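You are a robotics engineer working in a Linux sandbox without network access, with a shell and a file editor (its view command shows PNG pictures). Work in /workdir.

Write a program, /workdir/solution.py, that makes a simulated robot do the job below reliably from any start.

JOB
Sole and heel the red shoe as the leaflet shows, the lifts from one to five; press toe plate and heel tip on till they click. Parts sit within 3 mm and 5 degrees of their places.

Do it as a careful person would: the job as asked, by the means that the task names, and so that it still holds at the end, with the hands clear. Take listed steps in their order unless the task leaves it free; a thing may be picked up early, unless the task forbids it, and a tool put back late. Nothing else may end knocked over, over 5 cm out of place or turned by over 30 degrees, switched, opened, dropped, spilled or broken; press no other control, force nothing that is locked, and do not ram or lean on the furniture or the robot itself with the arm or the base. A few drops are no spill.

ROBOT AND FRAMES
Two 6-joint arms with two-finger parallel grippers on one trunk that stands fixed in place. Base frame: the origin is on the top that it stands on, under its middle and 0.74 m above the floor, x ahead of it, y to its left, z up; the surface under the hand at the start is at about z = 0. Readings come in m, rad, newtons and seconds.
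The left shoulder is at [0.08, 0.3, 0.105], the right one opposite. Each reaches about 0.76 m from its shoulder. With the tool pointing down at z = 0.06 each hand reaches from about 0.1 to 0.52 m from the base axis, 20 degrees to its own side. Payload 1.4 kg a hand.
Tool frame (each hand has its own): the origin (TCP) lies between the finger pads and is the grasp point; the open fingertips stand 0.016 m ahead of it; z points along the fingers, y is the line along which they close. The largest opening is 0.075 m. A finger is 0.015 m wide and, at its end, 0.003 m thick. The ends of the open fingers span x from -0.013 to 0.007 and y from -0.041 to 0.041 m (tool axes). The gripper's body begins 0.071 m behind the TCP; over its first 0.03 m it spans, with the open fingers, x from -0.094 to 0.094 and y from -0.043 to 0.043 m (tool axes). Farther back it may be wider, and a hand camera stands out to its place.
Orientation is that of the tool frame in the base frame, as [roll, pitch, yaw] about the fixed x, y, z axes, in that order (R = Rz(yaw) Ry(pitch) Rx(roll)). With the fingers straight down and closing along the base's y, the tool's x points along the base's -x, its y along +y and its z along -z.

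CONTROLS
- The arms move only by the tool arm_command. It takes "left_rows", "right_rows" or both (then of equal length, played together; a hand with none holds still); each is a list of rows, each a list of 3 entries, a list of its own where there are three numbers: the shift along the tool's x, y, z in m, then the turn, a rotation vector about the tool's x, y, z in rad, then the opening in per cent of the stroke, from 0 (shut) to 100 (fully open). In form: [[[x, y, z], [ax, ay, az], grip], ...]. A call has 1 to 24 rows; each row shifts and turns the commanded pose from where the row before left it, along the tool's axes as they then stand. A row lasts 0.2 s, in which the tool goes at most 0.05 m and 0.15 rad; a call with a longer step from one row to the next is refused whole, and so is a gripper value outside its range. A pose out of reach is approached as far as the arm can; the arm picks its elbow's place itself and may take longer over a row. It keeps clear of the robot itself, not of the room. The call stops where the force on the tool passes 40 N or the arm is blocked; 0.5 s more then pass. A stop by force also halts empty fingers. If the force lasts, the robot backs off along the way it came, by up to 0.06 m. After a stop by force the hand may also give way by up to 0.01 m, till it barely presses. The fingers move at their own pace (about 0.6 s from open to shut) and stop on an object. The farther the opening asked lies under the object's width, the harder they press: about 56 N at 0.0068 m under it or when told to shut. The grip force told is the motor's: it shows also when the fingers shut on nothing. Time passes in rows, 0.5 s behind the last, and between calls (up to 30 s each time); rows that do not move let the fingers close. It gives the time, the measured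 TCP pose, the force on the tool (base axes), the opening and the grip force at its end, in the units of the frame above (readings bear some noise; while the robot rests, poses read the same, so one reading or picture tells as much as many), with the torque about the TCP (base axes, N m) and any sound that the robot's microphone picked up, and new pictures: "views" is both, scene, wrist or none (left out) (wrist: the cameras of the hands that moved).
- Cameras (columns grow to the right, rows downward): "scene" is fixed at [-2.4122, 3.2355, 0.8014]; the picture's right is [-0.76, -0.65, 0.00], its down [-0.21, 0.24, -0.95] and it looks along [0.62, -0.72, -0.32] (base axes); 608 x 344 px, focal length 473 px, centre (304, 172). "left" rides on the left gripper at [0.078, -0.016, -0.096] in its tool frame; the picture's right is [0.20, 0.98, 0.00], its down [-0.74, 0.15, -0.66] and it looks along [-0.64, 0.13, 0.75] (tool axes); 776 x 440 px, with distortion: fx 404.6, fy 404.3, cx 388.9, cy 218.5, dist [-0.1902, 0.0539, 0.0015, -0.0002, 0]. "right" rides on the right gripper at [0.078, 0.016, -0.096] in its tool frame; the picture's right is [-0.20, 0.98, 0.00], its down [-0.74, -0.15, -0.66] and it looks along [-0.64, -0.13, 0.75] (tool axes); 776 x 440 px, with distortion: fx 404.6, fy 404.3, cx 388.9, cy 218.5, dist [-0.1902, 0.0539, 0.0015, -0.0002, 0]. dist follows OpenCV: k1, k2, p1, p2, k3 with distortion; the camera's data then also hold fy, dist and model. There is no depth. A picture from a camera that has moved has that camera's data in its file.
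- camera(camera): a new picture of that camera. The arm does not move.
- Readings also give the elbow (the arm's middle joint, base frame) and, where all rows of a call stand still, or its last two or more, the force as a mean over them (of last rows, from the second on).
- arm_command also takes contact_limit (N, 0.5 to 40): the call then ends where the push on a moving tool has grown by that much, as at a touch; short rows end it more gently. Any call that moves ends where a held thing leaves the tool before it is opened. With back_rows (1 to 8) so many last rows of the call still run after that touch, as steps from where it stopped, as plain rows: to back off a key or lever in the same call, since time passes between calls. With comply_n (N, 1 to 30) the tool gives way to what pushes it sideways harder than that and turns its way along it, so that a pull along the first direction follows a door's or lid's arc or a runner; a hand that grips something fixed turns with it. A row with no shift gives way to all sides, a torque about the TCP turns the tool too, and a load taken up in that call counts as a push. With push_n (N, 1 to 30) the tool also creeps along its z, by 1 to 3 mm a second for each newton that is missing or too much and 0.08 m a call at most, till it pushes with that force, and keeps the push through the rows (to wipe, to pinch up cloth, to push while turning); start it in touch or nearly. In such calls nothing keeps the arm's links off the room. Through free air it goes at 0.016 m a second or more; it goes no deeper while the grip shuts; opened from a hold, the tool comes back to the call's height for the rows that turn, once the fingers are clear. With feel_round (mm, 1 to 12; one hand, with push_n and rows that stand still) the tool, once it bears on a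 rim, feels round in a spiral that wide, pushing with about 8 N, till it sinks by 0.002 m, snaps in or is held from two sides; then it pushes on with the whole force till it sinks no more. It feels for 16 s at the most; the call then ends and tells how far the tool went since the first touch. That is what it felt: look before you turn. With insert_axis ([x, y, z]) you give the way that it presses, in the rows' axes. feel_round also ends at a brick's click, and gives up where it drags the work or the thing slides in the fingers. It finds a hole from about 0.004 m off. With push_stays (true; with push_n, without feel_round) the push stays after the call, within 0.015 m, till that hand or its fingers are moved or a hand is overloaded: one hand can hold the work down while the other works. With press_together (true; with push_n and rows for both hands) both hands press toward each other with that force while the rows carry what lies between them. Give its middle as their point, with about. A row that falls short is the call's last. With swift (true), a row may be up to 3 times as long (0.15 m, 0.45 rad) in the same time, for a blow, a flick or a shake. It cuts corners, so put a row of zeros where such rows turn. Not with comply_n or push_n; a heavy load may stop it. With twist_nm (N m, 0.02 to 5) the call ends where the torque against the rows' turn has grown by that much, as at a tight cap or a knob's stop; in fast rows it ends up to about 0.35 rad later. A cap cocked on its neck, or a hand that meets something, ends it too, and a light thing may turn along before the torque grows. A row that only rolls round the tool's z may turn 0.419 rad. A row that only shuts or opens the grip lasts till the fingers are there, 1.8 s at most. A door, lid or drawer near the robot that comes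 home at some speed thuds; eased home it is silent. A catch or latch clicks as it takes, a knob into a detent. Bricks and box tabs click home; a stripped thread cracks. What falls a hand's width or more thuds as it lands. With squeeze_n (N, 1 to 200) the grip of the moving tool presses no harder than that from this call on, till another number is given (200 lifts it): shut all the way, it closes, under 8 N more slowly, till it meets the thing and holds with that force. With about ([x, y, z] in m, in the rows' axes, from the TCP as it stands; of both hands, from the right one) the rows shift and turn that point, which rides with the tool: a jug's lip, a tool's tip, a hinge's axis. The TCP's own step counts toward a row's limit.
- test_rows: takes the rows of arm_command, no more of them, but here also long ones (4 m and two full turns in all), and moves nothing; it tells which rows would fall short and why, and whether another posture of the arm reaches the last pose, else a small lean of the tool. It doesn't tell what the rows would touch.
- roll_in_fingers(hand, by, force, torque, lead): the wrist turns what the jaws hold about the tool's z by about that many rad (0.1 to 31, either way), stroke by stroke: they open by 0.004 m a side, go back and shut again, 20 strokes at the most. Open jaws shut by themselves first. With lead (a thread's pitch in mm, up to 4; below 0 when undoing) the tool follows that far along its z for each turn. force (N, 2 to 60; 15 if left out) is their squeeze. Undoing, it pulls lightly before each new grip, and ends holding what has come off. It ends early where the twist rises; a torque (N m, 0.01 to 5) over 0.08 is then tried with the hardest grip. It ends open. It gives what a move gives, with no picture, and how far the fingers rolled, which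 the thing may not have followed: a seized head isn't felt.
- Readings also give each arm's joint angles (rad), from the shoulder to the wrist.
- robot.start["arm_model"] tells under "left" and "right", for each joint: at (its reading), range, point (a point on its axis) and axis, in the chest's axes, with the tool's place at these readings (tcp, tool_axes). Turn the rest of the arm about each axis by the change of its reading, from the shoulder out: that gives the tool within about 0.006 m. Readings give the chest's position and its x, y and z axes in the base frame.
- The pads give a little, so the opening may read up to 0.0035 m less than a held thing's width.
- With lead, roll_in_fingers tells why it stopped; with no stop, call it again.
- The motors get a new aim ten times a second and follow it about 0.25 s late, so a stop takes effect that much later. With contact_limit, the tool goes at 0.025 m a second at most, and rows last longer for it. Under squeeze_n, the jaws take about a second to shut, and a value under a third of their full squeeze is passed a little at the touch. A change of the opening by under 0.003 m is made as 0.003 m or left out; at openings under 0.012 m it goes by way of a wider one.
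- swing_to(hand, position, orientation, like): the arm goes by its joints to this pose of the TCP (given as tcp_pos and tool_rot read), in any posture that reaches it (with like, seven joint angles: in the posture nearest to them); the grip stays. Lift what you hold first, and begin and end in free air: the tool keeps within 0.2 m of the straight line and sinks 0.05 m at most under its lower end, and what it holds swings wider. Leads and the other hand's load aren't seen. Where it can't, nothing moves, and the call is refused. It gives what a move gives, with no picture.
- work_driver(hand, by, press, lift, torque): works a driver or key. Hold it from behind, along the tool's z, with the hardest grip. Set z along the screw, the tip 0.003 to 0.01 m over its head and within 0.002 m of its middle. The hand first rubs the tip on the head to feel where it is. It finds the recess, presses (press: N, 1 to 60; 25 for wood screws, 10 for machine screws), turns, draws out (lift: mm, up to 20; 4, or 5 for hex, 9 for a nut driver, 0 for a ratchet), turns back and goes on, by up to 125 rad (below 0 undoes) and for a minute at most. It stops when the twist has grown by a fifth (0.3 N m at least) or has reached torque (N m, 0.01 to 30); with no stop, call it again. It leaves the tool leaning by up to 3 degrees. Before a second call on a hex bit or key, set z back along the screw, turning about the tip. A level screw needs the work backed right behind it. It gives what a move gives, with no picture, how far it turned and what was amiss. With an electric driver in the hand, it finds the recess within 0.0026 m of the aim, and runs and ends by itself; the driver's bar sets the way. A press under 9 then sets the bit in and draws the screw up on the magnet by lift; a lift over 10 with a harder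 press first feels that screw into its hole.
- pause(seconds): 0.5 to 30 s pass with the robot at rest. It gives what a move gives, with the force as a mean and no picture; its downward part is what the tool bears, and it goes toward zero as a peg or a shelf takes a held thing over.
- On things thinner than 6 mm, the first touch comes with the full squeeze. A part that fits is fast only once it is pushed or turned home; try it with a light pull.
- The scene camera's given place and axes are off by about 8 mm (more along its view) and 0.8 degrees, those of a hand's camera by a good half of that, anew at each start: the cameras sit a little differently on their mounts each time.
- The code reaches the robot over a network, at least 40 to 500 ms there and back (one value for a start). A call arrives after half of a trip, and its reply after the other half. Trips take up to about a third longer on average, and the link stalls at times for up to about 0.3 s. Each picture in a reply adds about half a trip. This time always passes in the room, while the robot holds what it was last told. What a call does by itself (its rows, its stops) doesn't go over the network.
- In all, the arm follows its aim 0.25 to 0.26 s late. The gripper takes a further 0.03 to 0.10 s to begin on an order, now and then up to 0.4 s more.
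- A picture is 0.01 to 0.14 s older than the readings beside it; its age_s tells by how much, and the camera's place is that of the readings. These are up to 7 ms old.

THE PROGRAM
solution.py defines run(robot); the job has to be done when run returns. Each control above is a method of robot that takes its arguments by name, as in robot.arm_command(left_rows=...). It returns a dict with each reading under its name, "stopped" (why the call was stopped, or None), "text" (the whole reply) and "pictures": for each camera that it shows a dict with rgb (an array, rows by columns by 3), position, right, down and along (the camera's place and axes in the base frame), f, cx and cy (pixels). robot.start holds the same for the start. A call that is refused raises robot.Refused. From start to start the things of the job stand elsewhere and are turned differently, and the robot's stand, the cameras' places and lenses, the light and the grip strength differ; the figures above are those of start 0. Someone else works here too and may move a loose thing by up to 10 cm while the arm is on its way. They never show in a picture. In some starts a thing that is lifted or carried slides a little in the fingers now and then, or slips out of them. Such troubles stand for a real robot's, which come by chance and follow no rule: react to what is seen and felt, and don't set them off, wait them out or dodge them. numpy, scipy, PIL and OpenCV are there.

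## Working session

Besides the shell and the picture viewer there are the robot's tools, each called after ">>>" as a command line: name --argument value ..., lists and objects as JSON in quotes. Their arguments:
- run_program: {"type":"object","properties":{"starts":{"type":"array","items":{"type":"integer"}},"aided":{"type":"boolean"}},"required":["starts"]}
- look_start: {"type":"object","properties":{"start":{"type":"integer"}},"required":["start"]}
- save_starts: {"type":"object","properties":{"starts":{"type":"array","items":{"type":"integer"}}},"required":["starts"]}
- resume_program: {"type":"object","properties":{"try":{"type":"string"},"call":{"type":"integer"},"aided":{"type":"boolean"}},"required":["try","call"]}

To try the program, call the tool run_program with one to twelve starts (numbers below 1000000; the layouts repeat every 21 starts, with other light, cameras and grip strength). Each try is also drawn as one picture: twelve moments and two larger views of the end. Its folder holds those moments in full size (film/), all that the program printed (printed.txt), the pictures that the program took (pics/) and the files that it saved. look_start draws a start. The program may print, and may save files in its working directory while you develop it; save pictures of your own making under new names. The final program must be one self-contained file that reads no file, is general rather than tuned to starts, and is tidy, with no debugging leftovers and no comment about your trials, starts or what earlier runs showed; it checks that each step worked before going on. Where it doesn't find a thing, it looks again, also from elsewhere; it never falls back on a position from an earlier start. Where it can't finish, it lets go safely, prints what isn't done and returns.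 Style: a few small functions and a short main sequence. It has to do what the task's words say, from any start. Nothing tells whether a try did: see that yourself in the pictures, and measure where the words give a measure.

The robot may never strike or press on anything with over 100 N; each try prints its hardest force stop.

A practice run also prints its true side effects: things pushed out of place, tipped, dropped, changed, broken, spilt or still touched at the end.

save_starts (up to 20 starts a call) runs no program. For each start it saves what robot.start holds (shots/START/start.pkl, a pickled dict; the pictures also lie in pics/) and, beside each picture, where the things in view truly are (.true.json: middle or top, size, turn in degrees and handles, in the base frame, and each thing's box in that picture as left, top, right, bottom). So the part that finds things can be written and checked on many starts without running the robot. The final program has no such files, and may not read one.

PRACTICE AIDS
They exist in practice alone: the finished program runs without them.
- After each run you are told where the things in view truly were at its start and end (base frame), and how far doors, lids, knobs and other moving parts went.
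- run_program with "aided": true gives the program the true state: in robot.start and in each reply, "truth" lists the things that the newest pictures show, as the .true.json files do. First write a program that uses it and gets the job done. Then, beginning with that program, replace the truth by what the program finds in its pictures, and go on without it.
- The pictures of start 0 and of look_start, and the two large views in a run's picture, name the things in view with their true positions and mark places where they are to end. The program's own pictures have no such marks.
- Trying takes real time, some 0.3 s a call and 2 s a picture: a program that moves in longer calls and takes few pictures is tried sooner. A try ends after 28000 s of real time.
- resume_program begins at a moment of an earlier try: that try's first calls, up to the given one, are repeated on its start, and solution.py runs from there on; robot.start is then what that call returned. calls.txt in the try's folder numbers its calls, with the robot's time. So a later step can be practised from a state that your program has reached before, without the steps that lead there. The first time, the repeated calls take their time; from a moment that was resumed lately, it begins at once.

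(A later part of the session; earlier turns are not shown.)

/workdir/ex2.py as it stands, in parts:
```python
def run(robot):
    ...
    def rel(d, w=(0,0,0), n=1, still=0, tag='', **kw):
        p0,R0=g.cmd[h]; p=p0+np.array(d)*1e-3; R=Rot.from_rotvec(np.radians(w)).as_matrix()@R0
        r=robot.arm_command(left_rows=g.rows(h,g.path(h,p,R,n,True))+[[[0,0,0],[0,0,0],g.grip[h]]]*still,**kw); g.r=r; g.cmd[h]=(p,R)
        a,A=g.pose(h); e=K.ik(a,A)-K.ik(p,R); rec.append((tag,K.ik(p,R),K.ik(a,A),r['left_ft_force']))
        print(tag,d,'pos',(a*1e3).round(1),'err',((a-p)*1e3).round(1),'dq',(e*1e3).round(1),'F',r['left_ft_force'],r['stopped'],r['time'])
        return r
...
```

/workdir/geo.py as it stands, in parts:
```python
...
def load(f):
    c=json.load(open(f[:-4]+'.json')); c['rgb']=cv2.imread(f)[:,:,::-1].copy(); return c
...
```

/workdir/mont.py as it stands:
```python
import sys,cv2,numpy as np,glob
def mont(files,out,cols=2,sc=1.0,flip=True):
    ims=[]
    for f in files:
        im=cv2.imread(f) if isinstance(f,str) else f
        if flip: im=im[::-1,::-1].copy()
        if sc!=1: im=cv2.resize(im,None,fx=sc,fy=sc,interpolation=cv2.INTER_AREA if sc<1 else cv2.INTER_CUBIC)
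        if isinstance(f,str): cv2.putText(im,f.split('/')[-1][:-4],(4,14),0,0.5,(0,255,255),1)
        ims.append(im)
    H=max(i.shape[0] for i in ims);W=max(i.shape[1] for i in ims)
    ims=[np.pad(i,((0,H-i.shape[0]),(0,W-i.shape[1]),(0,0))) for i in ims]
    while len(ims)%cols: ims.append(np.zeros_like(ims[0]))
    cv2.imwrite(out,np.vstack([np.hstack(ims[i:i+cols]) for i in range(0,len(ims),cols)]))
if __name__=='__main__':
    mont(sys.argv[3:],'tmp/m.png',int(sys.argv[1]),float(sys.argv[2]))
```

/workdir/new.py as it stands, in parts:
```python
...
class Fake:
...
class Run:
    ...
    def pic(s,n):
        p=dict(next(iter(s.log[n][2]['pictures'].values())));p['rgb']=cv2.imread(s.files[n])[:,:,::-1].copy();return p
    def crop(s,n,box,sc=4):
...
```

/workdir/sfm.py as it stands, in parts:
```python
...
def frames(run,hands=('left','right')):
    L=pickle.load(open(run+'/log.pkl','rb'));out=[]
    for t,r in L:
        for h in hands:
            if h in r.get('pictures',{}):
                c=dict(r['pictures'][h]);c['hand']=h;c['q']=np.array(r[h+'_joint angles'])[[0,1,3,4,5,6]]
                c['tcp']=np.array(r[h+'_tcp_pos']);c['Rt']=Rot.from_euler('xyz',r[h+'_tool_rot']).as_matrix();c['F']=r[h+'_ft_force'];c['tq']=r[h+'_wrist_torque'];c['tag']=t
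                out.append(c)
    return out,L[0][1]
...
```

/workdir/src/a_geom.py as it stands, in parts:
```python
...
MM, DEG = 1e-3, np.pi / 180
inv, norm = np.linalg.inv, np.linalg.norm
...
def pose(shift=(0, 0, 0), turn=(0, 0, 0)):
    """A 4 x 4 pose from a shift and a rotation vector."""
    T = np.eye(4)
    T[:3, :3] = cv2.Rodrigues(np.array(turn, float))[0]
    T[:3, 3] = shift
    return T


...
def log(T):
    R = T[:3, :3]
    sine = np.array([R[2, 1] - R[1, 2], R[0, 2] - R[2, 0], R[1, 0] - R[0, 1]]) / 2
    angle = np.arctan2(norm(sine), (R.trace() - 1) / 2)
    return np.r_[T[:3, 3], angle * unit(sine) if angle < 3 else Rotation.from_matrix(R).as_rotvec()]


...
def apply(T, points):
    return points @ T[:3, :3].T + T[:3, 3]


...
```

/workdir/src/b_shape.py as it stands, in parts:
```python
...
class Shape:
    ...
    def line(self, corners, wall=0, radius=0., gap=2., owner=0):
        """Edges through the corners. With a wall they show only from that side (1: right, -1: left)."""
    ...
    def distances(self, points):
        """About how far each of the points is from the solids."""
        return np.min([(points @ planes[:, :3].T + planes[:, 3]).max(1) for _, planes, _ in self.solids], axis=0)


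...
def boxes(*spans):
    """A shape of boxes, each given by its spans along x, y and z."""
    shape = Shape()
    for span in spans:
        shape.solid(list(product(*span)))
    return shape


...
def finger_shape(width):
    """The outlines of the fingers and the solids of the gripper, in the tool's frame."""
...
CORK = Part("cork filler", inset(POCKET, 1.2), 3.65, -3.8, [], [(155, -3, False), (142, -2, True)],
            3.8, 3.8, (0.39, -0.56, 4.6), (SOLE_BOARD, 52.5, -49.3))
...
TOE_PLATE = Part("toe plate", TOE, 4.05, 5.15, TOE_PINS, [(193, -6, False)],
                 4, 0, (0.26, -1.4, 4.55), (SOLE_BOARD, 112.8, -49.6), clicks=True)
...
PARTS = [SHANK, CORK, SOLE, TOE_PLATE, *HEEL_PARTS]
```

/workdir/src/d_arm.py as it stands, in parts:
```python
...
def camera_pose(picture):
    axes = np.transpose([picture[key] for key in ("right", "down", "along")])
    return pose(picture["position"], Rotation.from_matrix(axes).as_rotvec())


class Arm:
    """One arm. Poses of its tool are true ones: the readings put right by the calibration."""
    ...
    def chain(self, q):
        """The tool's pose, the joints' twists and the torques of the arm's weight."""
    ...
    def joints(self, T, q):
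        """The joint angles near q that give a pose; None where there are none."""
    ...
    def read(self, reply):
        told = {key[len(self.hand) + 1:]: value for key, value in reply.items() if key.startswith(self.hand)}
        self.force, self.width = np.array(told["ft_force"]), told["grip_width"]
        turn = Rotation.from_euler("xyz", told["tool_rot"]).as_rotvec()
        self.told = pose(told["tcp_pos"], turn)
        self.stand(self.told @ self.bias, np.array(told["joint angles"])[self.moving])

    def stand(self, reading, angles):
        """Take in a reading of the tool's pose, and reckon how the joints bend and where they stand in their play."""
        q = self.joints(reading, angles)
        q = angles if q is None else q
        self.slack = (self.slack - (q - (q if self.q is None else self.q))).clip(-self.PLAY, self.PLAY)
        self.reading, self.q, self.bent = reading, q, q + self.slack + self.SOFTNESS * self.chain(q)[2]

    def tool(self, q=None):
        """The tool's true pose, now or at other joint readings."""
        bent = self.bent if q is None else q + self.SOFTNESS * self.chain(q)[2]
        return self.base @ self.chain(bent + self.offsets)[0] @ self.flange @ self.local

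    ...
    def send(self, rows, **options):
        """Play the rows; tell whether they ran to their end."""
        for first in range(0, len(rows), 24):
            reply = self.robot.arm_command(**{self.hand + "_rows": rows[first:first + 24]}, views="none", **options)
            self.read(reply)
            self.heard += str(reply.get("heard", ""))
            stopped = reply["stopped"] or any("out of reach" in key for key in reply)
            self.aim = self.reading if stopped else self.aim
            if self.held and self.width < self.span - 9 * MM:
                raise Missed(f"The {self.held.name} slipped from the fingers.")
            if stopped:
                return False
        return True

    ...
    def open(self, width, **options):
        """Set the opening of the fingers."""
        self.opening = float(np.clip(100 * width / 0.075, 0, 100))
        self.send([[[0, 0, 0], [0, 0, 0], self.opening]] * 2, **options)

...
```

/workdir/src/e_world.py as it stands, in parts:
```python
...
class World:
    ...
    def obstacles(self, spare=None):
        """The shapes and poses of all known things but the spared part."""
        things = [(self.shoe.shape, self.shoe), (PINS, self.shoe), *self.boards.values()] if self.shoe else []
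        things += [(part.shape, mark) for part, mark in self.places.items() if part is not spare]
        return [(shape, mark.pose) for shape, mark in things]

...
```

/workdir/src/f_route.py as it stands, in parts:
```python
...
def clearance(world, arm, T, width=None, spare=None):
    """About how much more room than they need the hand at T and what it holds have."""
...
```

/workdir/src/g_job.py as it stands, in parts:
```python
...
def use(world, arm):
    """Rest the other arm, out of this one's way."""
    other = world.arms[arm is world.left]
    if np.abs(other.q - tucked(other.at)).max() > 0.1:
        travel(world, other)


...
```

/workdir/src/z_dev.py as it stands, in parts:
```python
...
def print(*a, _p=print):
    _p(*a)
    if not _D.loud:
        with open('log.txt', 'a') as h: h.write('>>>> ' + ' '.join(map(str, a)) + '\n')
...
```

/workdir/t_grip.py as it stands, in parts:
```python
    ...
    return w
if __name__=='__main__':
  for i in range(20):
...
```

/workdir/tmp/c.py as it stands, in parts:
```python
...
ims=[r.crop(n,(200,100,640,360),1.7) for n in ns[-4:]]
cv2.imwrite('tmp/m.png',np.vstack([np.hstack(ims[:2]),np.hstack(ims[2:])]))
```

```bash
cd /workdir; cat > fr.py <<'E'
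from new import *
import matplotlib; matplotlib.use('Agg'); import matplotlib.pyplot as plt
def series(name,hand):
    L=pickle.load(open(f'runs/{name}/log.pkl','rb'))
    st=L[0][2];a=Arm(Fake(st),hand);cmd=a.reading.copy();known=False;out=[];q0=a.q
    for i,(n,kw,r) in enumerate(L[1:],1):
        if n=='camera' and kw['camera']==hand and out:
            T=camera_pose(r['pictures'][hand])@inv(a.told_mount);q=a.joints(T,a.q)
            if q is not None: out[-1]['q']=q; out[-1]['cam']=True
        if n!='arm_command' or hand+'_rows' not in kw: continue
        for s,t,g in kw[hand+'_rows']: cmd=cmd@pose(s,t)
        a.read(r)
        if r['stopped']: cmd=a.told.copy();known=True
        qc=a.joints(cmd,a.q)
        if qc is None: continue
        _,tw,g=a.chain(a.q);P=a.reading[:3,3];F=np.array(r[hand+'_ft_force']);M=np.array(r[hand+'_wrist_torque'])+np.cross(P,F)
        out.append(dict(i=i,q=a.q.copy(),qc=qc,stop=bool(r['stopped']),tau=tw.T@np.r_[F,M],g=g,known=known,cam=False,n=len(kw[hand+'_rows']),F=F))
    return out
if __name__=='__main__':
    o=series(sys.argv[1],sys.argv[2])
    q=np.array([x['q'] for x in o]);qc=np.array([x['qc'] for x in o]);tau=np.array([x['tau'] for x in o]);ok=np.array([x['cam'] and not x['stop'] for x in o])
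    dq=np.r_[np.zeros((1,6)),np.diff(q,axis=0)]/DEG;e=(qc-q)/DEG
    fig,ax=plt.subplots(3,6,figsize=(20,10))
    for j in range(6):
        ax[0,j].scatter(np.arcsinh(dq[ok,j]*10),e[ok,j],c=np.arange(ok.sum()),s=8);ax[0,j].set_title(f'j{j} cmd-q vs asinh(10dq)')
        ax[1,j].scatter(e[ok,j],tau[ok,j],c=np.arange(ok.sum()),s=8);ax[1,j].set_title('tau vs e')
        ax[2,j].scatter(np.arcsinh(dq[ok,j]*10),tau[ok,j],c=np.arange(ok.sum()),s=8);ax[2,j].set_title('tau vs dq')
    plt.tight_layout();plt.savefig('tmp/m.png',dpi=75)
E
OMP_NUM_THREADS=1 python fr.py 019_start14 left
```

```text
Traceback (most recent call last):
  File "/workdir/fr.py", line 2, in <module>
    import matplotlib; matplotlib.use('Agg'); import matplotlib.pyplot as plt
    ^^^^^^^^^^^^^^^^^
ModuleNotFoundError: No module named 'matplotlib'
```

```bash
cd /workdir; cat > plot.py <<'E'
import cv2,numpy as np
def panel(x,y,title='',c=None,W=300,H=260,line=False):
    im=np.full((H,W,3),255,np.uint8);x=np.array(x,float);y=np.array(y,float)
    x0,x1=x.min(),x.max();y0,y1=np.percentile(y,[0.5,99.5]);d=(y1-y0)*.1+1e-9;y0-=d;y1+=d
    f=lambda a,b:(int(35+(a-x0)/(x1-x0+1e-9)*(W-45)),int(H-20-(b-y0)/(y1-y0)*(H-40)))
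    cv2.line(im,f(x0,0),f(x1,0),(200,200,200));cv2.line(im,f(0,y0),f(0,y1),(200,200,200))
    c=np.linspace(0,1,len(x)) if c is None else (np.array(c)-np.min(c))/(np.ptp(c)+1e-9)
    cols=cv2.applyColorMap((c*255).astype(np.uint8)[:,None],cv2.COLORMAP_JET)[:,0]
    for a,b,k in zip(x,y,cols): cv2.circle(im,f(a,b),2,tuple(int(v) for v in k),-1)
    t=lambda s,p:cv2.putText(im,s,p,0,.38,(0,0,0),1,cv2.LINE_AA)
    t(title,(40,12));t(f'{y1:.2f}',(0,25));t(f'{y0:.2f}',(0,H-22));t(f'{x0:.2f}',(30,H-5));t(f'{x1:.2f}',(W-40,H-5));return im
def grid(rows,f='/workdir/tmp/m.png'): cv2.imwrite(f,np.vstack([np.hstack(r) for r in rows]))
E
python - <<'E'
s=open('fr.py').read()
s=s.replace("import matplotlib; matplotlib.use('Agg'); import matplotlib.pyplot as plt","from plot import *")
s=s[:s.index("    fig,ax")]+'''    A=np.arcsinh(dq*10)
    grid([[panel(A[ok,j],e[ok,j],f'j{j} cmd-q vs asinh(10dq)') for j in range(6)],[panel(e[ok,j],tau[ok,j],'tau vs e') for j in range(6)],[panel(A[ok,j],tau[ok,j],'tau vs dq') for j in range(6)]])
'''
open('fr.py','w').write(s)
E
OMP_NUM_THREADS=1 python fr.py 019_start14 left
```

```text
(no output)
```

View /workdir/tmp/m.png

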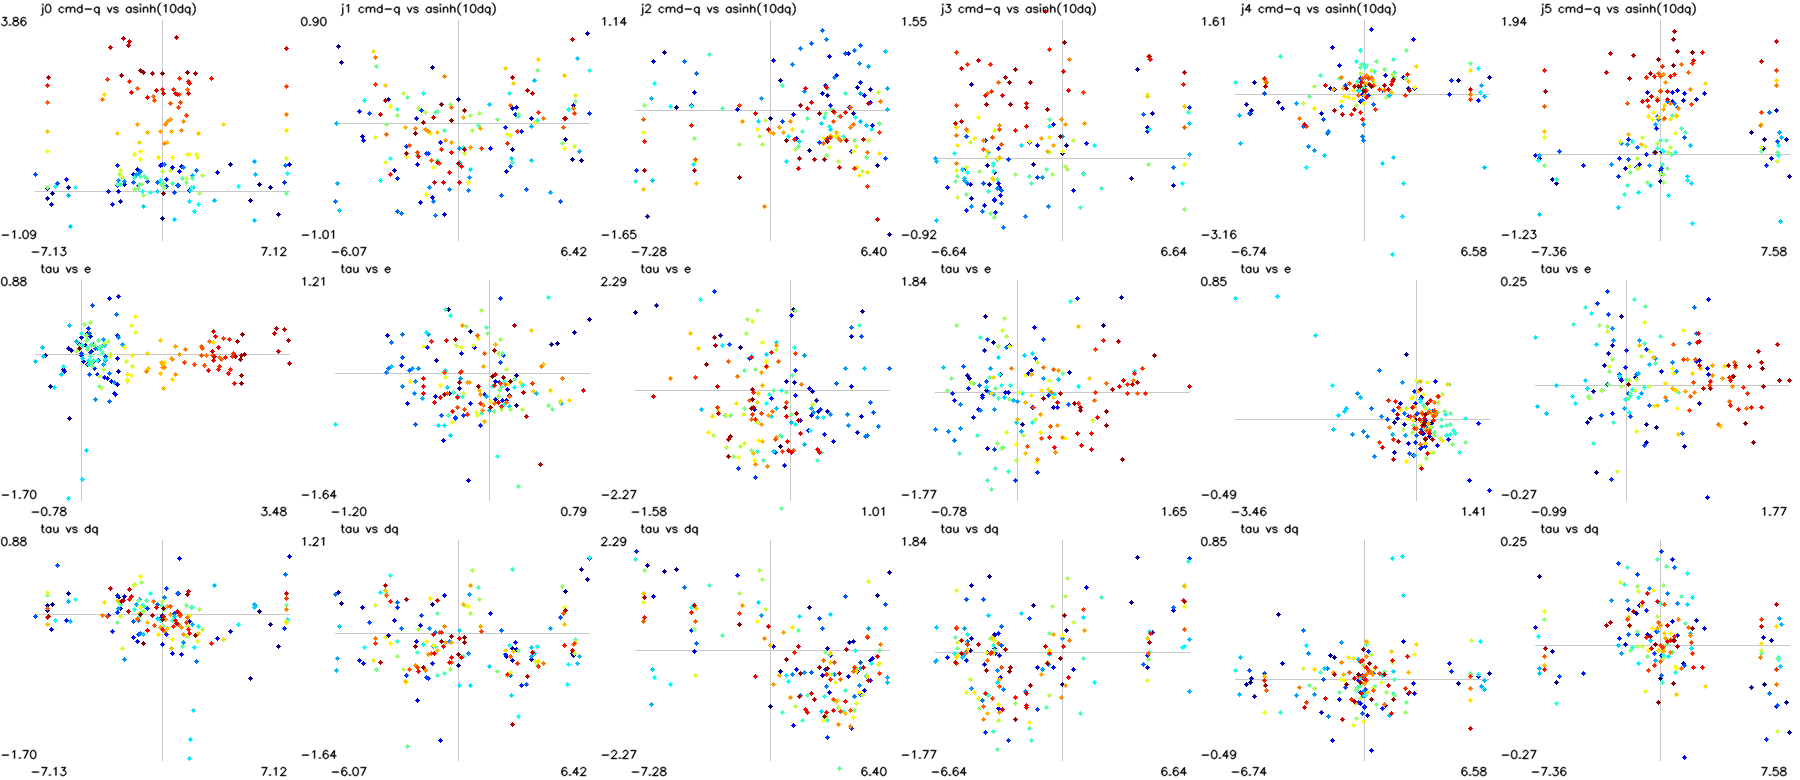

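```bash
cd /workdir; cat > fr2.py <<'E'
from fr import *
np.set_printoptions(precision=2,suppress=True,linewidth=220,formatter={'float':lambda x:f'{x:5.2f}'})
o=series(sys.argv[1],'left')
for a,b in zip(o,o[1:]):
    if int(sys.argv[2])<=b['i']<=int(sys.argv[3]): print(b['i'],b['n'],'dc',(b['qc']-a['qc'])/DEG,'dq',(b['q']-a['q'])/DEG,'e',(b['qc']-b['q'])/DEG,'tau',b['tau'])
E
OMP_NUM_THREADS=1 python fr2.py 019_start13 104 120;  OMP_NUM_THREADS=1 python fr2.py 019_start14 226 246;  OMP_NUM_THREADS=1 python fr2.py 019_start14 438 460
```

```text
104 19 dc [44.50 28.98 -63.37 37.09  3.34 16.70] dq [44.51 28.70 -63.53 37.02  3.30 16.44] e [ 0.06 -0.13  0.12  0.28  0.34  0.26] tau [-0.17  0.69  1.51  1.14  0.04 -0.14]
106 2 dc [-0.47 -1.12  4.46 -3.15 -0.29 -0.28] dq [-0.41 -1.16  4.75 -2.89 -0.04  0.02] e [-0.00 -0.09 -0.18  0.02  0.09 -0.04] tau [ 0.04  0.81  0.84  0.30 -0.02 -0.01]
108 1 dc [-0.16 -0.36  1.36 -1.26 -0.28 -0.30] dq [-0.09 -0.11  0.99 -0.78 -0.00  0.00] e [-0.07 -0.35  0.19 -0.46 -0.18 -0.34] tau [ 0.18 -1.02 -1.88 -1.18 -0.02  0.15]
110 1 dc [-0.09 -0.13  0.12 -0.41 -0.34 -0.36] dq [-0.14 -0.13  0.07 -0.17 -0.43 -0.34] e [-0.02 -0.35  0.23 -0.70 -0.10 -0.36] tau [ 0.18  0.21  0.26  0.15 -0.05  0.06]
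112 1 dc [ 0.16 -0.01 -0.06 -0.25  0.07 -0.07] dq [ 0.13 -0.34  0.45 -0.53  0.01 -0.11] e [ 0.00 -0.02 -0.28 -0.42 -0.03 -0.31] tau [-0.32 -0.10  0.05  0.14  0.10  0.01]
114 1 dc [-0.02  0.26 -0.35  0.10 -0.06  0.03] dq [-0.02  0.12 -0.19  0.04  0.05 -0.18] e [ 0.00  0.12 -0.44 -0.35 -0.15 -0.10] tau [-0.20  0.71  1.74  1.30  0.02 -0.10]
116 1 dc [-0.00  0.16 -0.24  0.08 -0.11  0.20] dq [-0.02  0.26 -0.40  0.33 -0.07  0.01] e [ 0.02  0.02 -0.28 -0.60 -0.18  0.08] tau [-0.05  0.75  1.78  1.34 -0.01 -0.15]
118 3 dc [ 0.02 -0.37  1.82 -1.52 -0.10  0.07] dq [-0.13 -0.36  0.80 -0.69 -0.10 -0.03] e [ 0.17  0.01  0.74 -1.43 -0.17  0.18] tau [ 0.43 -3.76 -3.59 -0.85  0.02  0.14]
119 2 dc [-0.00 -0.00 -0.00  0.00 -0.00  0.00] dq [ 0.01 -0.38  0.36  0.22  0.59 -0.33] e [ 0.16  0.39  0.38 -1.65 -0.77  0.51] tau [-0.04 -0.06  0.17  0.26  0.07 -0.06]
120 3 dc [-0.08  1.22 -7.61  6.54  0.63 -0.59] dq [-0.11  1.32 -6.85  4.59 -0.20 -0.01] e [ 0.19  0.29 -0.38  0.31  0.06 -0.06] tau [-0.27  0.67  1.63  1.31  0.14 -0.15]
227 17 dc [-6.66 31.17 -73.29 34.90 -3.77 -22.41] dq [-6.44 30.41 -72.34 34.71 -3.89 -21.86] e [ 0.09  0.46 -0.91  0.51  0.82 -0.35] tau [ 0.18  0.98  1.89  1.48 -0.20 -0.14]
229 2 dc [-0.47 -0.64  3.94 -3.21  0.15 -0.63] dq [-0.53  0.02  2.82 -2.32  0.22 -0.41] e [ 0.16 -0.21  0.21 -0.38  0.75 -0.58] tau [ 0.11 -0.30 -0.83 -0.71 -0.09  0.14]
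231 1 dc [ 0.17 -0.66  1.97 -1.52 -0.21 -0.20] dq [ 0.24 -0.99  2.51 -1.81  0.06 -0.33] e [ 0.09  0.12 -0.34 -0.08  0.48 -0.45] tau [ 0.09 -0.10 -1.26 -1.30 -0.05  0.18]
233 1 dc [-0.11  0.21 -0.26  0.12 -0.24  0.31] dq [-0.17  0.67 -1.30  0.38 -0.03  0.01] e [ 0.15 -0.34  0.71 -0.35  0.28 -0.14] tau [-0.02  0.83  1.35  0.90 -0.05 -0.09]
235 1 dc [ 0.10 -0.32  0.64 -0.18 -0.15  0.21] dq [ 0.06 -0.38  1.06 -0.24 -0.00 -0.02] e [ 0.19 -0.28  0.28 -0.28  0.13  0.09] tau [-0.07 -0.25 -1.45 -1.44  0.09  0.20]
237 1 dc [ 0.00 -0.17  0.11 -0.15 -0.20  0.11] dq [-0.15 -0.12  0.07  0.11 -0.48  0.00] e [ 0.34 -0.32  0.32 -0.55  0.41  0.20] tau [ 0.02 -0.54 -1.29 -1.01  0.04  0.10]
239 1 dc [ 0.21  0.18 -0.33  0.07  0.30  0.33] dq [ 0.25 -0.08  0.27 -0.27  0.24  0.16] e [ 0.31 -0.06 -0.28 -0.21  0.47  0.37] tau [ 0.09 -0.52 -1.45 -1.25  0.00  0.12]
241 1 dc [-0.09  0.15 -0.36  0.16  0.08  0.26] dq [-0.12  0.11 -0.66  0.13 -0.02  0.07] e [ 0.33 -0.02  0.03 -0.18  0.57  0.56] tau [ 0.09  0.60  0.30 -0.10 -0.04 -0.02]
243 1 dc [ 0.10 -0.02  0.23 -0.05  0.07 -0.04] dq [ 0.13 -0.14  0.36 -0.09  0.01  0.20] e [ 0.29  0.10 -0.10 -0.13  0.63  0.31] tau [-0.37 -0.17 -0.93 -0.91  0.21  0.05]
245 3 dc [-0.11 -0.48  2.07 -1.62  0.01 -0.08] dq [-0.11 -0.61  2.05 -1.51 -0.01  0.03] e [ 0.29  0.23 -0.09 -0.24  0.65  0.20] tau [ 0.17 -1.47 -2.46 -1.60 -0.03  0.19]
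439 16 dc [-30.97  9.07 -44.89 28.16 -8.91 -45.97] dq [-31.20  8.98 -44.81 28.27 -9.20 -45.75] e [ 1.34  0.42 -1.01  0.59  0.33  0.34] tau [-0.12  0.12  1.18  1.07  0.02 -0.05]
441 2 dc [ 0.33 -0.62  3.46 -2.96  0.45 -0.33] dq [ 0.36 -0.12  2.83 -2.46  0.51 -0.13] e [ 1.32 -0.08 -0.37  0.08  0.27  0.14] tau [-0.22 -0.22 -1.30 -1.00  0.04  0.10]
443 1 dc [-0.08 -0.65  1.75 -1.43 -0.28 -0.16] dq [-0.10 -0.69  1.66 -1.35 -0.13 -0.31] e [ 1.34 -0.04 -0.29  0.00  0.12  0.29] tau [-0.09 -0.62 -1.07 -0.45  0.03  0.07]
445 1 dc [ 0.08  0.11  0.01 -0.01 -0.03  0.23] dq [ 0.05  0.02  0.00 -0.09  0.01  0.02] e [ 1.36  0.05 -0.28  0.08  0.08  0.50] tau [-0.40  0.37  0.11 -0.17  0.23 -0.01]
447 1 dc [-0.03  0.03  0.07  0.01 -0.11  0.16] dq [-0.01  0.12  0.08 -0.05  0.00  0.02] e [ 1.35 -0.04 -0.29  0.14 -0.03  0.64] tau [-0.15  0.09  0.37  0.28  0.08 -0.02]
449 1 dc [-0.03 -0.17  0.12 -0.05 -0.10  0.15] dq [-0.19 -0.04  0.05 -0.13 -0.24 -0.02] e [ 1.51 -0.17 -0.22  0.22  0.10  0.80] tau [-0.04 -0.12 -0.53 -0.36  0.04  0.04]
451 1 dc [ 0.10 -0.06 -0.05  0.18  0.13  0.12] dq [ 0.03 -0.07  0.02  0.02  0.00  0.00] e [ 1.57 -0.15 -0.29  0.38  0.23  0.93] tau [ 0.10 -0.12 -0.70 -0.54 -0.03  0.05]
453 1 dc [ 0.10 -0.00 -0.06  0.15  0.13  0.14] dq [ 0.04  0.06 -0.21  0.14  0.05  0.03] e [ 1.63 -0.21 -0.14  0.39  0.32  1.04] tau [ 0.01  0.61  0.92  0.35  0.03  0.02]
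455 1 dc [ 0.08 -0.07  0.12  0.04  0.11  0.13] dq [ 0.14 -0.21  0.12 -0.01  0.01  0.01] e [ 1.58 -0.07 -0.14  0.43  0.41  1.15] tau [-0.23 -0.27 -0.98 -0.74  0.14 -0.00]
457 4 dc [-0.04 -0.24  1.72 -1.43 -0.01  0.06] dq [ 0.02 -0.25  1.94 -1.36  0.02  0.28] e [ 1.52 -0.05 -0.36  0.37  0.39  0.93] tau [-0.05 -0.48 -1.54 -0.99  0.04  0.02]
459 4 dc [-0.02 -0.40  3.66 -3.22  0.02 -0.15] dq [ 0.13 -0.41  3.53 -3.05  0.04  0.12] e [ 1.38 -0.04 -0.23  0.20  0.36  0.66] tau [-0.15 -0.42 -1.58 -1.10  0.04  0.06]
```

```bash
cd /workdir; cat > fr3.py <<'E'
from fr import *
np.set_printoptions(precision=2,suppress=True,linewidth=220,formatter={'float':lambda x:f'{x:5.2f}'})
X=[];Y=[]
for name in '016_start3 018_start14 019_start14 019_start13 019_start2'.split():
  for hand in 'left','right':
    o=series(name,hand)
    for k in range(4,len(o)):
        w=o[k-4:k+1]
        dc=np.diff([x['qc'] for x in w],axis=0)/DEG;dq=np.diff([x['q'] for x in w],axis=0)/DEG
        if any(x['stop'] for x in w[1:]) or not all(x['cam'] for x in w[2:]) or np.abs(dc[-1]).max()>2.5 or np.abs(dc[-1]).max()<1e-3 or max(norm(x['F']) for x in w[2:])>7.5: continue
        r=dc-dq
        X.append(np.stack([dc[-1],r[-2],r[-3],r[-4],np.sign(dc[-1]),np.tanh(dq[-2]*10),w[-2]['tau'],np.ones(6)],1));Y.append(dq[-1])
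X=np.array(X);Y=np.array(Y);print(X.shape)
for j in range(6):
    for cols in [0,7],[0,1,7],[0,1,2,3,7],[0,1,2,3,4,5,7],[0,1,2,3,4,5,6,7]:
        A=X[:,j][:,cols];c=np.linalg.lstsq(A,Y[:,j],rcond=None)[0];print(j,c,'rms %.3f'%(A@c-Y[:,j]).std(),'raw %.3f'%(X[:,j,0]-Y[:,j]).std())
grid([[panel(X[:,j,0].clip(-.8,.8),Y[:,j].clip(-1,1),f'j{j} dq vs dc') for j in range(6)],[panel(X[:,j,1].clip(-1,1),Y[:,j]-X[:,j,0],'dq-dc vs last resid') for j in range(6)]])
E
OMP_NUM_THREADS=1 python fr3.py
```

```text
(171, 6, 8)
0 [ 0.99 -0.00] rms 0.123 raw 0.123
0 [ 0.92  0.11 -0.00] rms 0.122 raw 0.123
0 [ 0.92  0.14  0.10  0.09 -0.01] rms 0.119 raw 0.123
0 [ 0.83  0.22  0.02  0.08  0.02  0.04 -0.00] rms 0.116 raw 0.123
0 [ 0.83  0.21  0.02  0.08  0.02  0.04  0.02 -0.00] rms 0.116 raw 0.123
1 [ 0.84 -0.00] rms 0.161 raw 0.166
1 [ 0.81  0.12 -0.00] rms 0.160 raw 0.166
1 [ 0.76  0.16  0.06  0.11 -0.01] rms 0.154 raw 0.166
1 [ 0.80  0.27  0.03  0.10 -0.03  0.07  0.00] rms 0.145 raw 0.166
1 [ 0.80  0.26  0.03  0.10 -0.03  0.07 -0.03 -0.00] rms 0.144 raw 0.166
2 [ 0.93  0.04] rms 0.256 raw 0.262
2 [ 0.90  0.20  0.05] rms 0.248 raw 0.262
2 [ 0.90  0.24  0.10  0.13  0.05] rms 0.237 raw 0.262
2 [ 0.93  0.29  0.11  0.12 -0.05  0.02  0.04] rms 0.235 raw 0.262
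2 [ 0.93  0.29  0.11  0.12 -0.05  0.03  0.01  0.04] rms 0.234 raw 0.262
3 [ 0.85 -0.07] rms 0.226 raw 0.246
3 [ 0.84  0.09 -0.07] rms 0.224 raw 0.246
3 [ 0.84  0.13  0.09  0.13 -0.06] rms 0.216 raw 0.246
3 [ 0.89  0.20  0.10  0.13 -0.07  0.05 -0.03] rms 0.208 raw 0.246
3 [ 0.89  0.20  0.10  0.13 -0.07  0.04  0.02 -0.03] rms 0.208 raw 0.246
4 [ 0.71 -0.01] rms 0.142 raw 0.155
4 [ 0.66  0.08 -0.01] rms 0.142 raw 0.155
4 [ 0.64  0.10  0.05  0.09 -0.01] rms 0.139 raw 0.155
4 [ 0.71  0.17 -0.03  0.08 -0.03  0.06 -0.02] rms 0.133 raw 0.155
4 [ 0.72  0.17 -0.03  0.08 -0.03  0.06  0.04 -0.01] rms 0.132 raw 0.155
5 [ 0.63 -0.01] rms 0.119 raw 0.135
5 [ 0.59  0.06 -0.01] rms 0.119 raw 0.135
5 [ 0.54  0.02  0.14  0.06 -0.01] rms 0.112 raw 0.135
5 [ 0.68  0.05  0.11  0.03 -0.03  0.04 -0.01] rms 0.108 raw 0.135
5 [ 0.69  0.04  0.10  0.03 -0.03  0.03 -0.25 -0.00] rms 0.106 raw 0.135
```

View /workdir/tmp/m.png

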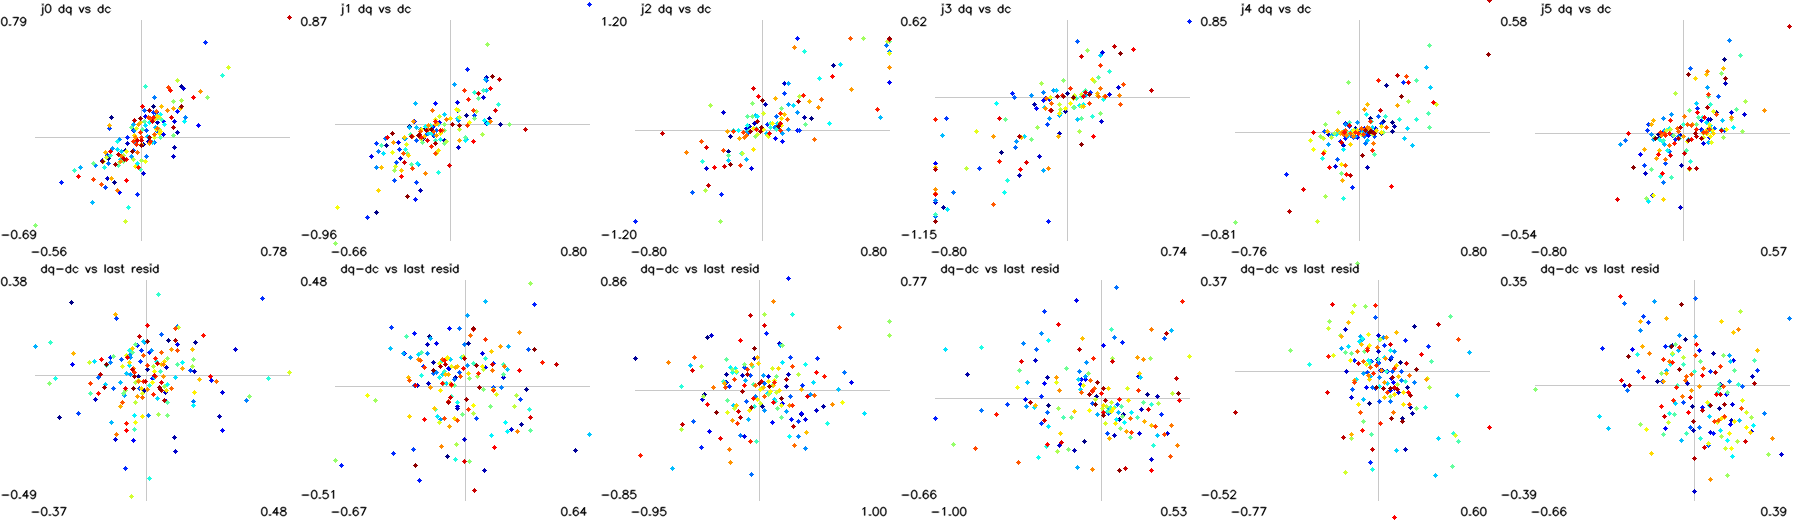

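```bash
cd /workdir; d=runs/019_start13; e=runs/019_start2; python mont.py 2 0.8 $d/o122.jpg $d/o126.jpg $e/o104.jpg $e/o106.jpg $e/o111.jpg $e/o225.jpg
```

```text
(no output)
```

View /workdir/tmp/m.png

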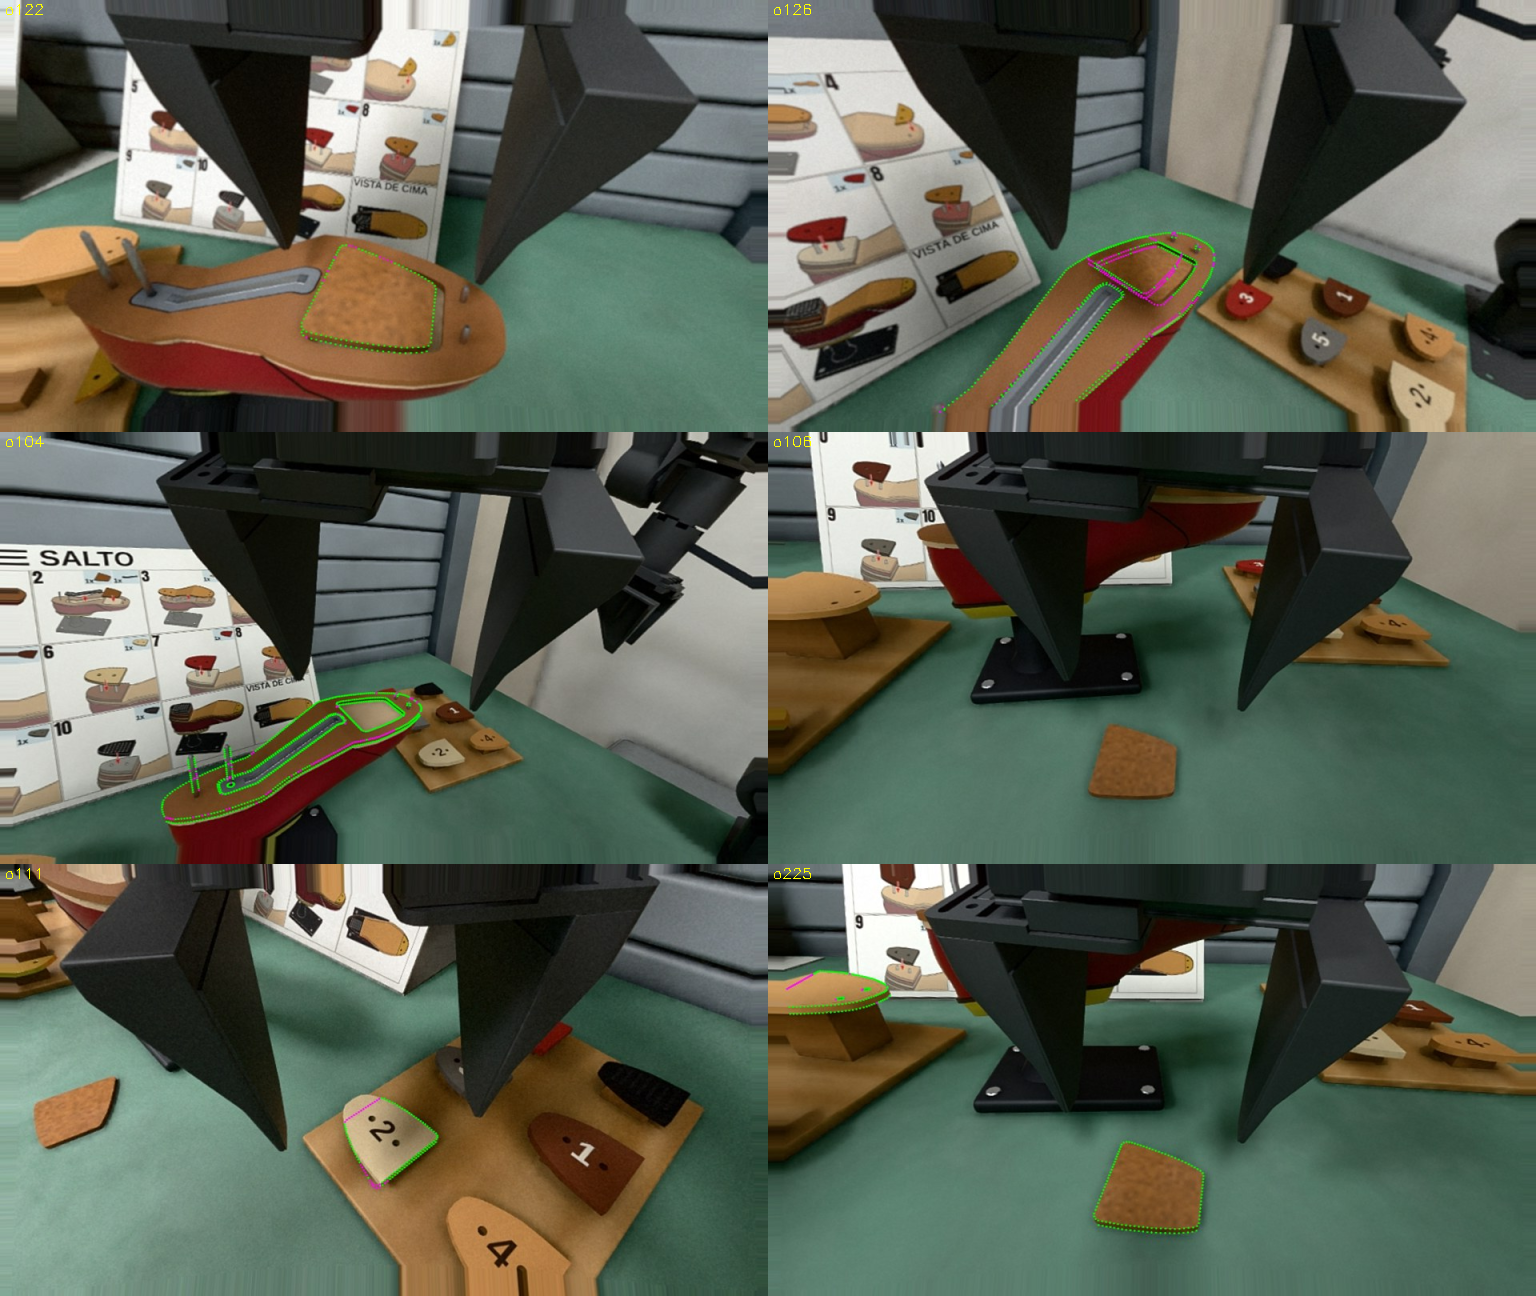

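```bash
cd /workdir; cat > st.py <<'E'
from new import *
import io
def load(f):
    class U(pickle.Unpickler):
        def persistent_load(s,k): return None if k[0]=='robot' else PARTS[k[1]] if k[0]=='part' else globals()[k[1]]
    return U(open(f,'rb')).load()
def goto(w,R,n0,n1):
    for i in range(n0+1,n1+1):
        n,kw,r=R.log[i]
        for a in w.arms:
            if n=='arm_command' and a.hand+'_rows' in kw: a.read(r)
            if n=='camera' and kw['camera']==a.hand: a.stand(camera_pose(r['pictures'][a.hand])@inv(a.told_mount),a.q)
E
cat > t9.py <<'E'
from st import *
for run,s0,ns in [('019_start2',220,(223,225,228,230,232,234,236)),('019_start14',135,(138,140,143,145,147,149,151)),('019_start14',183,(188,191,193,195,197,199))]:
    R=Run(run);w=load(f'runs/{run}/state_{s0}_pick.pkl');a=w.left;n0=s0
    for n in ns:
        goto(w,R,n0,n);n0=n;T=a.tool();out=[]
        for k,(sh,P) in enumerate(w.obstacles()):
            pts=np.concatenate([np.linspace(p,q,15) for _,_,c in sh.solids for p,q in combinations(c[::max(1,len(c)//16)],2)]) if k else np.r_[sh.points,np.concatenate([c for _,_,c in sh.solids])]
            X=apply(inv(T)@P,pts)/MM
            body=boxes(((-94,94),(-43,43),(-101,-71))).distances(X*MM)
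            fing=finger_shape(a.width);fing.solids.pop();f=fing.distances(X*MM)
            if body.min()<.01: out.append(f'ob{k} body {body.min()/MM:.1f} at {X[body.argmin()].round()}')
            if f.min()<.006: out.append(f'ob{k} fing {f.min()/MM:.1f} at {X[f.argmin()].round()}')
        print(run,n,(T[:3,3]/MM).round(1),'clear',round(clearance(w,a,T,spare=CORK if '2' in run[4:] else TOE_PLATE)/MM,1),'q',a.q.round(2),out)
E
OMP_NUM_THREADS=1 python t9.py;  python mont.py 2 0.8 runs/019_start14/o147.jpg runs/019_start14/o199.jpg runs/019_start2/o234.jpg runs/019_start2/o236.jpg
```

```text
019_start2 223 [227.5  96.8  69. ] clear 7.3 q [ 0.91 -0.09  2.11  0.86  1.75  0.59] ['ob0 body 8.8 at [-93.  12. -62.]']
019_start2 225 [228.6  97.8  68.1] clear 6.9 q [ 0.91 -0.08  2.11  0.86  1.76  0.59] ['ob0 body 8.2 at [-93.   6. -63.]']
019_start2 228 [228.3 103.1  67.7] clear 9.1 q [ 0.91 -0.08  2.11  0.88  1.78  0.61] ['ob0 body 7.7 at [-95. -13. -63.]']
019_start2 230 [228.  102.9  67. ] clear 9.7 q [ 0.91 -0.09  2.12  0.87  1.78  0.61] ['ob0 body 7.6 at [-96. -14. -63.]']
019_start2 232 [228.1 103.9  66.5] clear 9.7 q [ 0.91 -0.09  2.12  0.87  1.78  0.6 ] ['ob0 body 7.1 at [-96. -14. -64.]']
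019_start2 234 [228.  105.6  65.7] clear 10.4 q [ 0.91 -0.09  2.13  0.86  1.79  0.6 ] ['ob0 body 6.7 at [-97. -16. -64.]']
019_start2 236 [225.3 105.6  53.5] clear 11.7 q [ 0.91 -0.07  2.16  0.83  1.78  0.61] ['ob0 body 3.7 at [-98.  17. -68.]']
019_start14 138 [309.4 254.8  82. ] clear 7.5 q [ 0.3  -0.5   2.5   0.48  1.92  0.57] []
019_start14 140 [307.2 254.   51.7] clear 6.8 q [ 0.31 -0.47  2.61  0.34  1.92  0.57] []
019_start14 143 [309.3 253.3  47.1] clear 5.8 q [ 0.31 -0.46  2.63  0.3   1.92  0.57] ['ob3 fing 4.4 at [ 9. 14. 20.]']
019_start14 145 [309.2 253.3  47.4] clear 5.5 q [ 0.31 -0.46  2.63  0.31  1.92  0.57] ['ob3 fing 4.7 at [ 9. 14. 21.]']
019_start14 147 [308.8 253.6  46.3] clear 5.5 q [ 0.3  -0.45  2.62  0.31  1.91  0.57] ['ob3 fing 4.6 at [ 8. 13. 20.]']
019_start14 149 [309.7 253.1  45.9] clear 5.6 q [ 0.3  -0.46  2.64  0.29  1.91  0.57] ['ob3 fing 3.7 at [ 9. 14. 19.]']
019_start14 151 [309.  252.9  44.6] clear 5.1 q [ 0.31 -0.45  2.63  0.3   1.91  0.58] ['ob3 fing 4.0 at [11. 14. 17.]']
019_start14 188 [307.1 254.7  49.9] clear 7.3 q [ 0.3  -0.47  2.62  0.33  1.91  0.57] ['ob3 fing 5.9 at [13. 12. 21.]']
019_start14 191 [308.3 255.9  39.9] clear 5.5 q [ 0.3  -0.44  2.64  0.29  1.91  0.56] ['ob0 body 8.3 at [-49. -50. -63.]', 'ob3 fing 3.7 at [  5. -14.  19.]']
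019_start14 193 [309.2 255.9  35.8] clear 2.7 q [ 0.3  -0.43  2.65  0.26  1.92  0.57] ['ob0 body 6.2 at [-53. -48. -65.]', 'ob3 fing 3.7 at [  3. -14.  16.]']
019_start14 195 [309.1 255.6  35.9] clear 2.8 q [ 0.3  -0.43  2.65  0.26  1.92  0.57] ['ob0 body 5.9 at [-52. -49. -65.]', 'ob3 fing 3.9 at [  3. -14.  16.]']
019_start14 197 [309.3 255.6  35.4] clear 2.1 q [ 0.31 -0.43  2.66  0.26  1.93  0.57] ['ob0 body 5.7 at [-53. -49. -66.]', 'ob3 fing 3.8 at [  2. -14.  15.]']
019_start14 199 [309.1 255.   35.1] clear 1.9 q [ 0.31 -0.43  2.66  0.26  1.93  0.58] ['ob0 body 5.4 at [-53. -48. -66.]', 'ob3 fing 4.2 at [  2. -14.  15.]']
```

View /workdir/tmp/m.png

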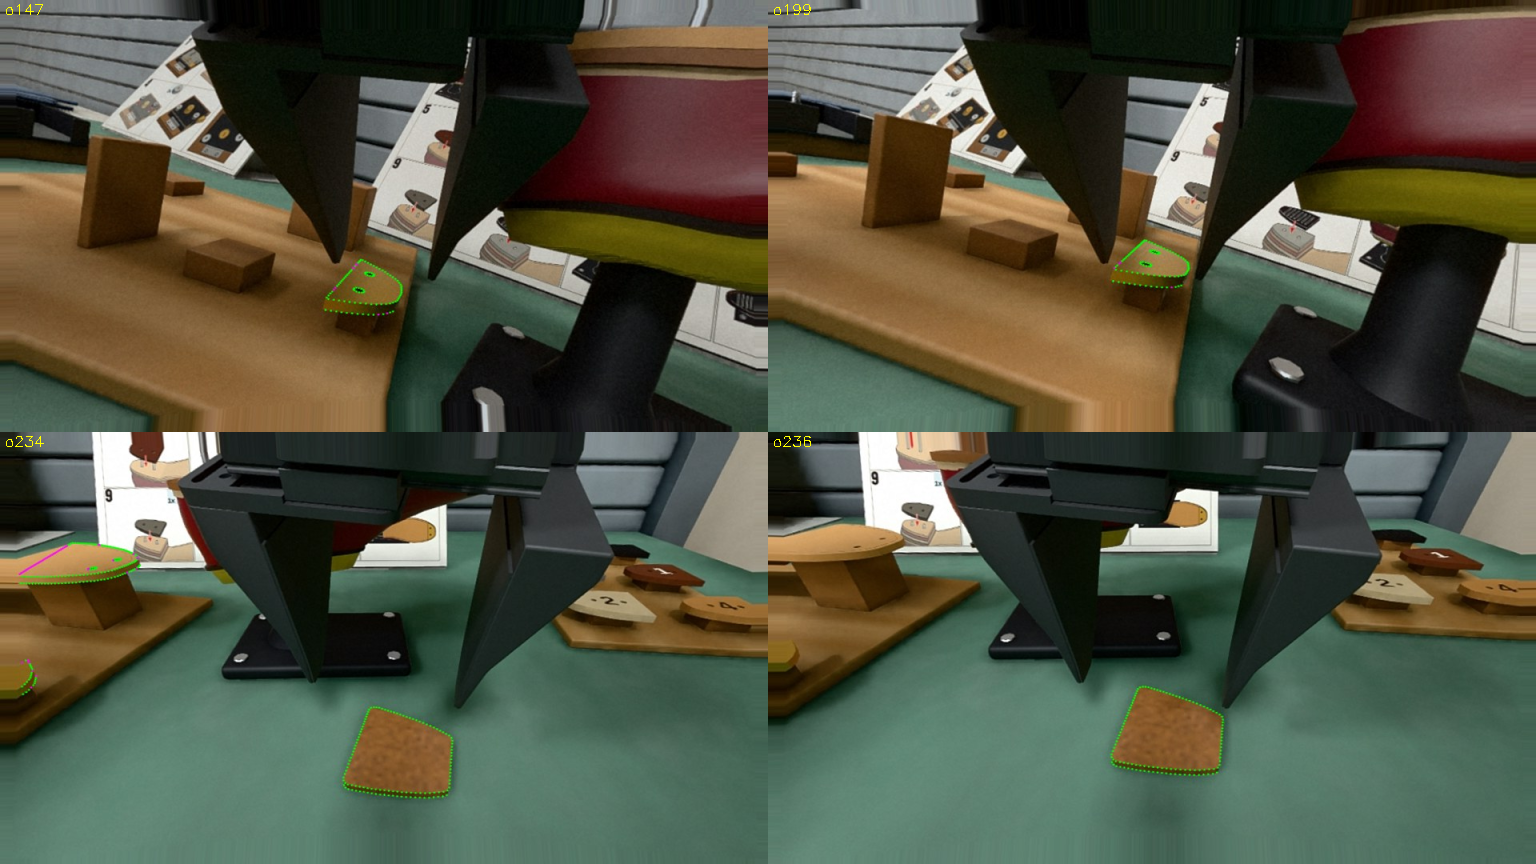

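```bash
cd /workdir; cat replay.py | head -70; ls runs/019_start14 | head -30; du -sh runs; df -h /workdir | tail -1
```

```text
"""replay a logged run through its own solution.py up to call n; gives the module's globals and the world"""
from new import Run,pickle,glob,np
import io,contextlib
class Stop(BaseException): pass
def replay(name,n,quiet=True,hook=None):
    r=Run(name);G={'__name__':'sol'};exec(compile(open(r.dir+'/solution.py').read(),'sol','exec'),G);G['_D'].save=False
    W=[];init=G['World'].__init__
    def i2(s,*a): init(s,*a);W.append(s)
    G['World'].__init__=i2
    class Rb:
        start=r.log[0][2];Refused=KeyError;k=0
        def __getattr__(s,name):
            def f(**kw):
                s.k+=1
                if s.k>n: raise Stop
                nm,_,rep=r.log[s.k];assert nm==name,(s.k,nm,name);rep=dict(rep)
                if nm=='camera': rep['pictures']={kw['camera']:r.pic(s.k)}
                return rep
            return f
    if hook: hook(G)
    try:
        with contextlib.redirect_stdout(io.StringIO()) if quiet else contextlib.nullcontext(): G['_run'](G['_Robot'](Rb()))
    except Stop: pass
    return G,W[0],r
calls.txt
film
film.png
log.pkl
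log.txt
o008.jpg
o010.jpg
o012.jpg
o014.jpg
o016.jpg
o018.jpg
o021.jpg
o023.jpg
o025.jpg
o028.jpg
o030.jpg
o034.jpg
o036.jpg
o039.jpg
o041.jpg
o044.jpg
o046.jpg
o048.jpg
o050.jpg
o052.jpg
o054.jpg
o056.jpg
o058.jpg
o060.jpg
o065.jpg
1.8G	runs
/dev/vda        252G  3.8G   78G   5% /
```

```bash
cd /workdir; d=runs/019_start13; python mont.py 2 0.8 $d/o124.jpg $d/o147.jpg
```

```text
(no output)
```

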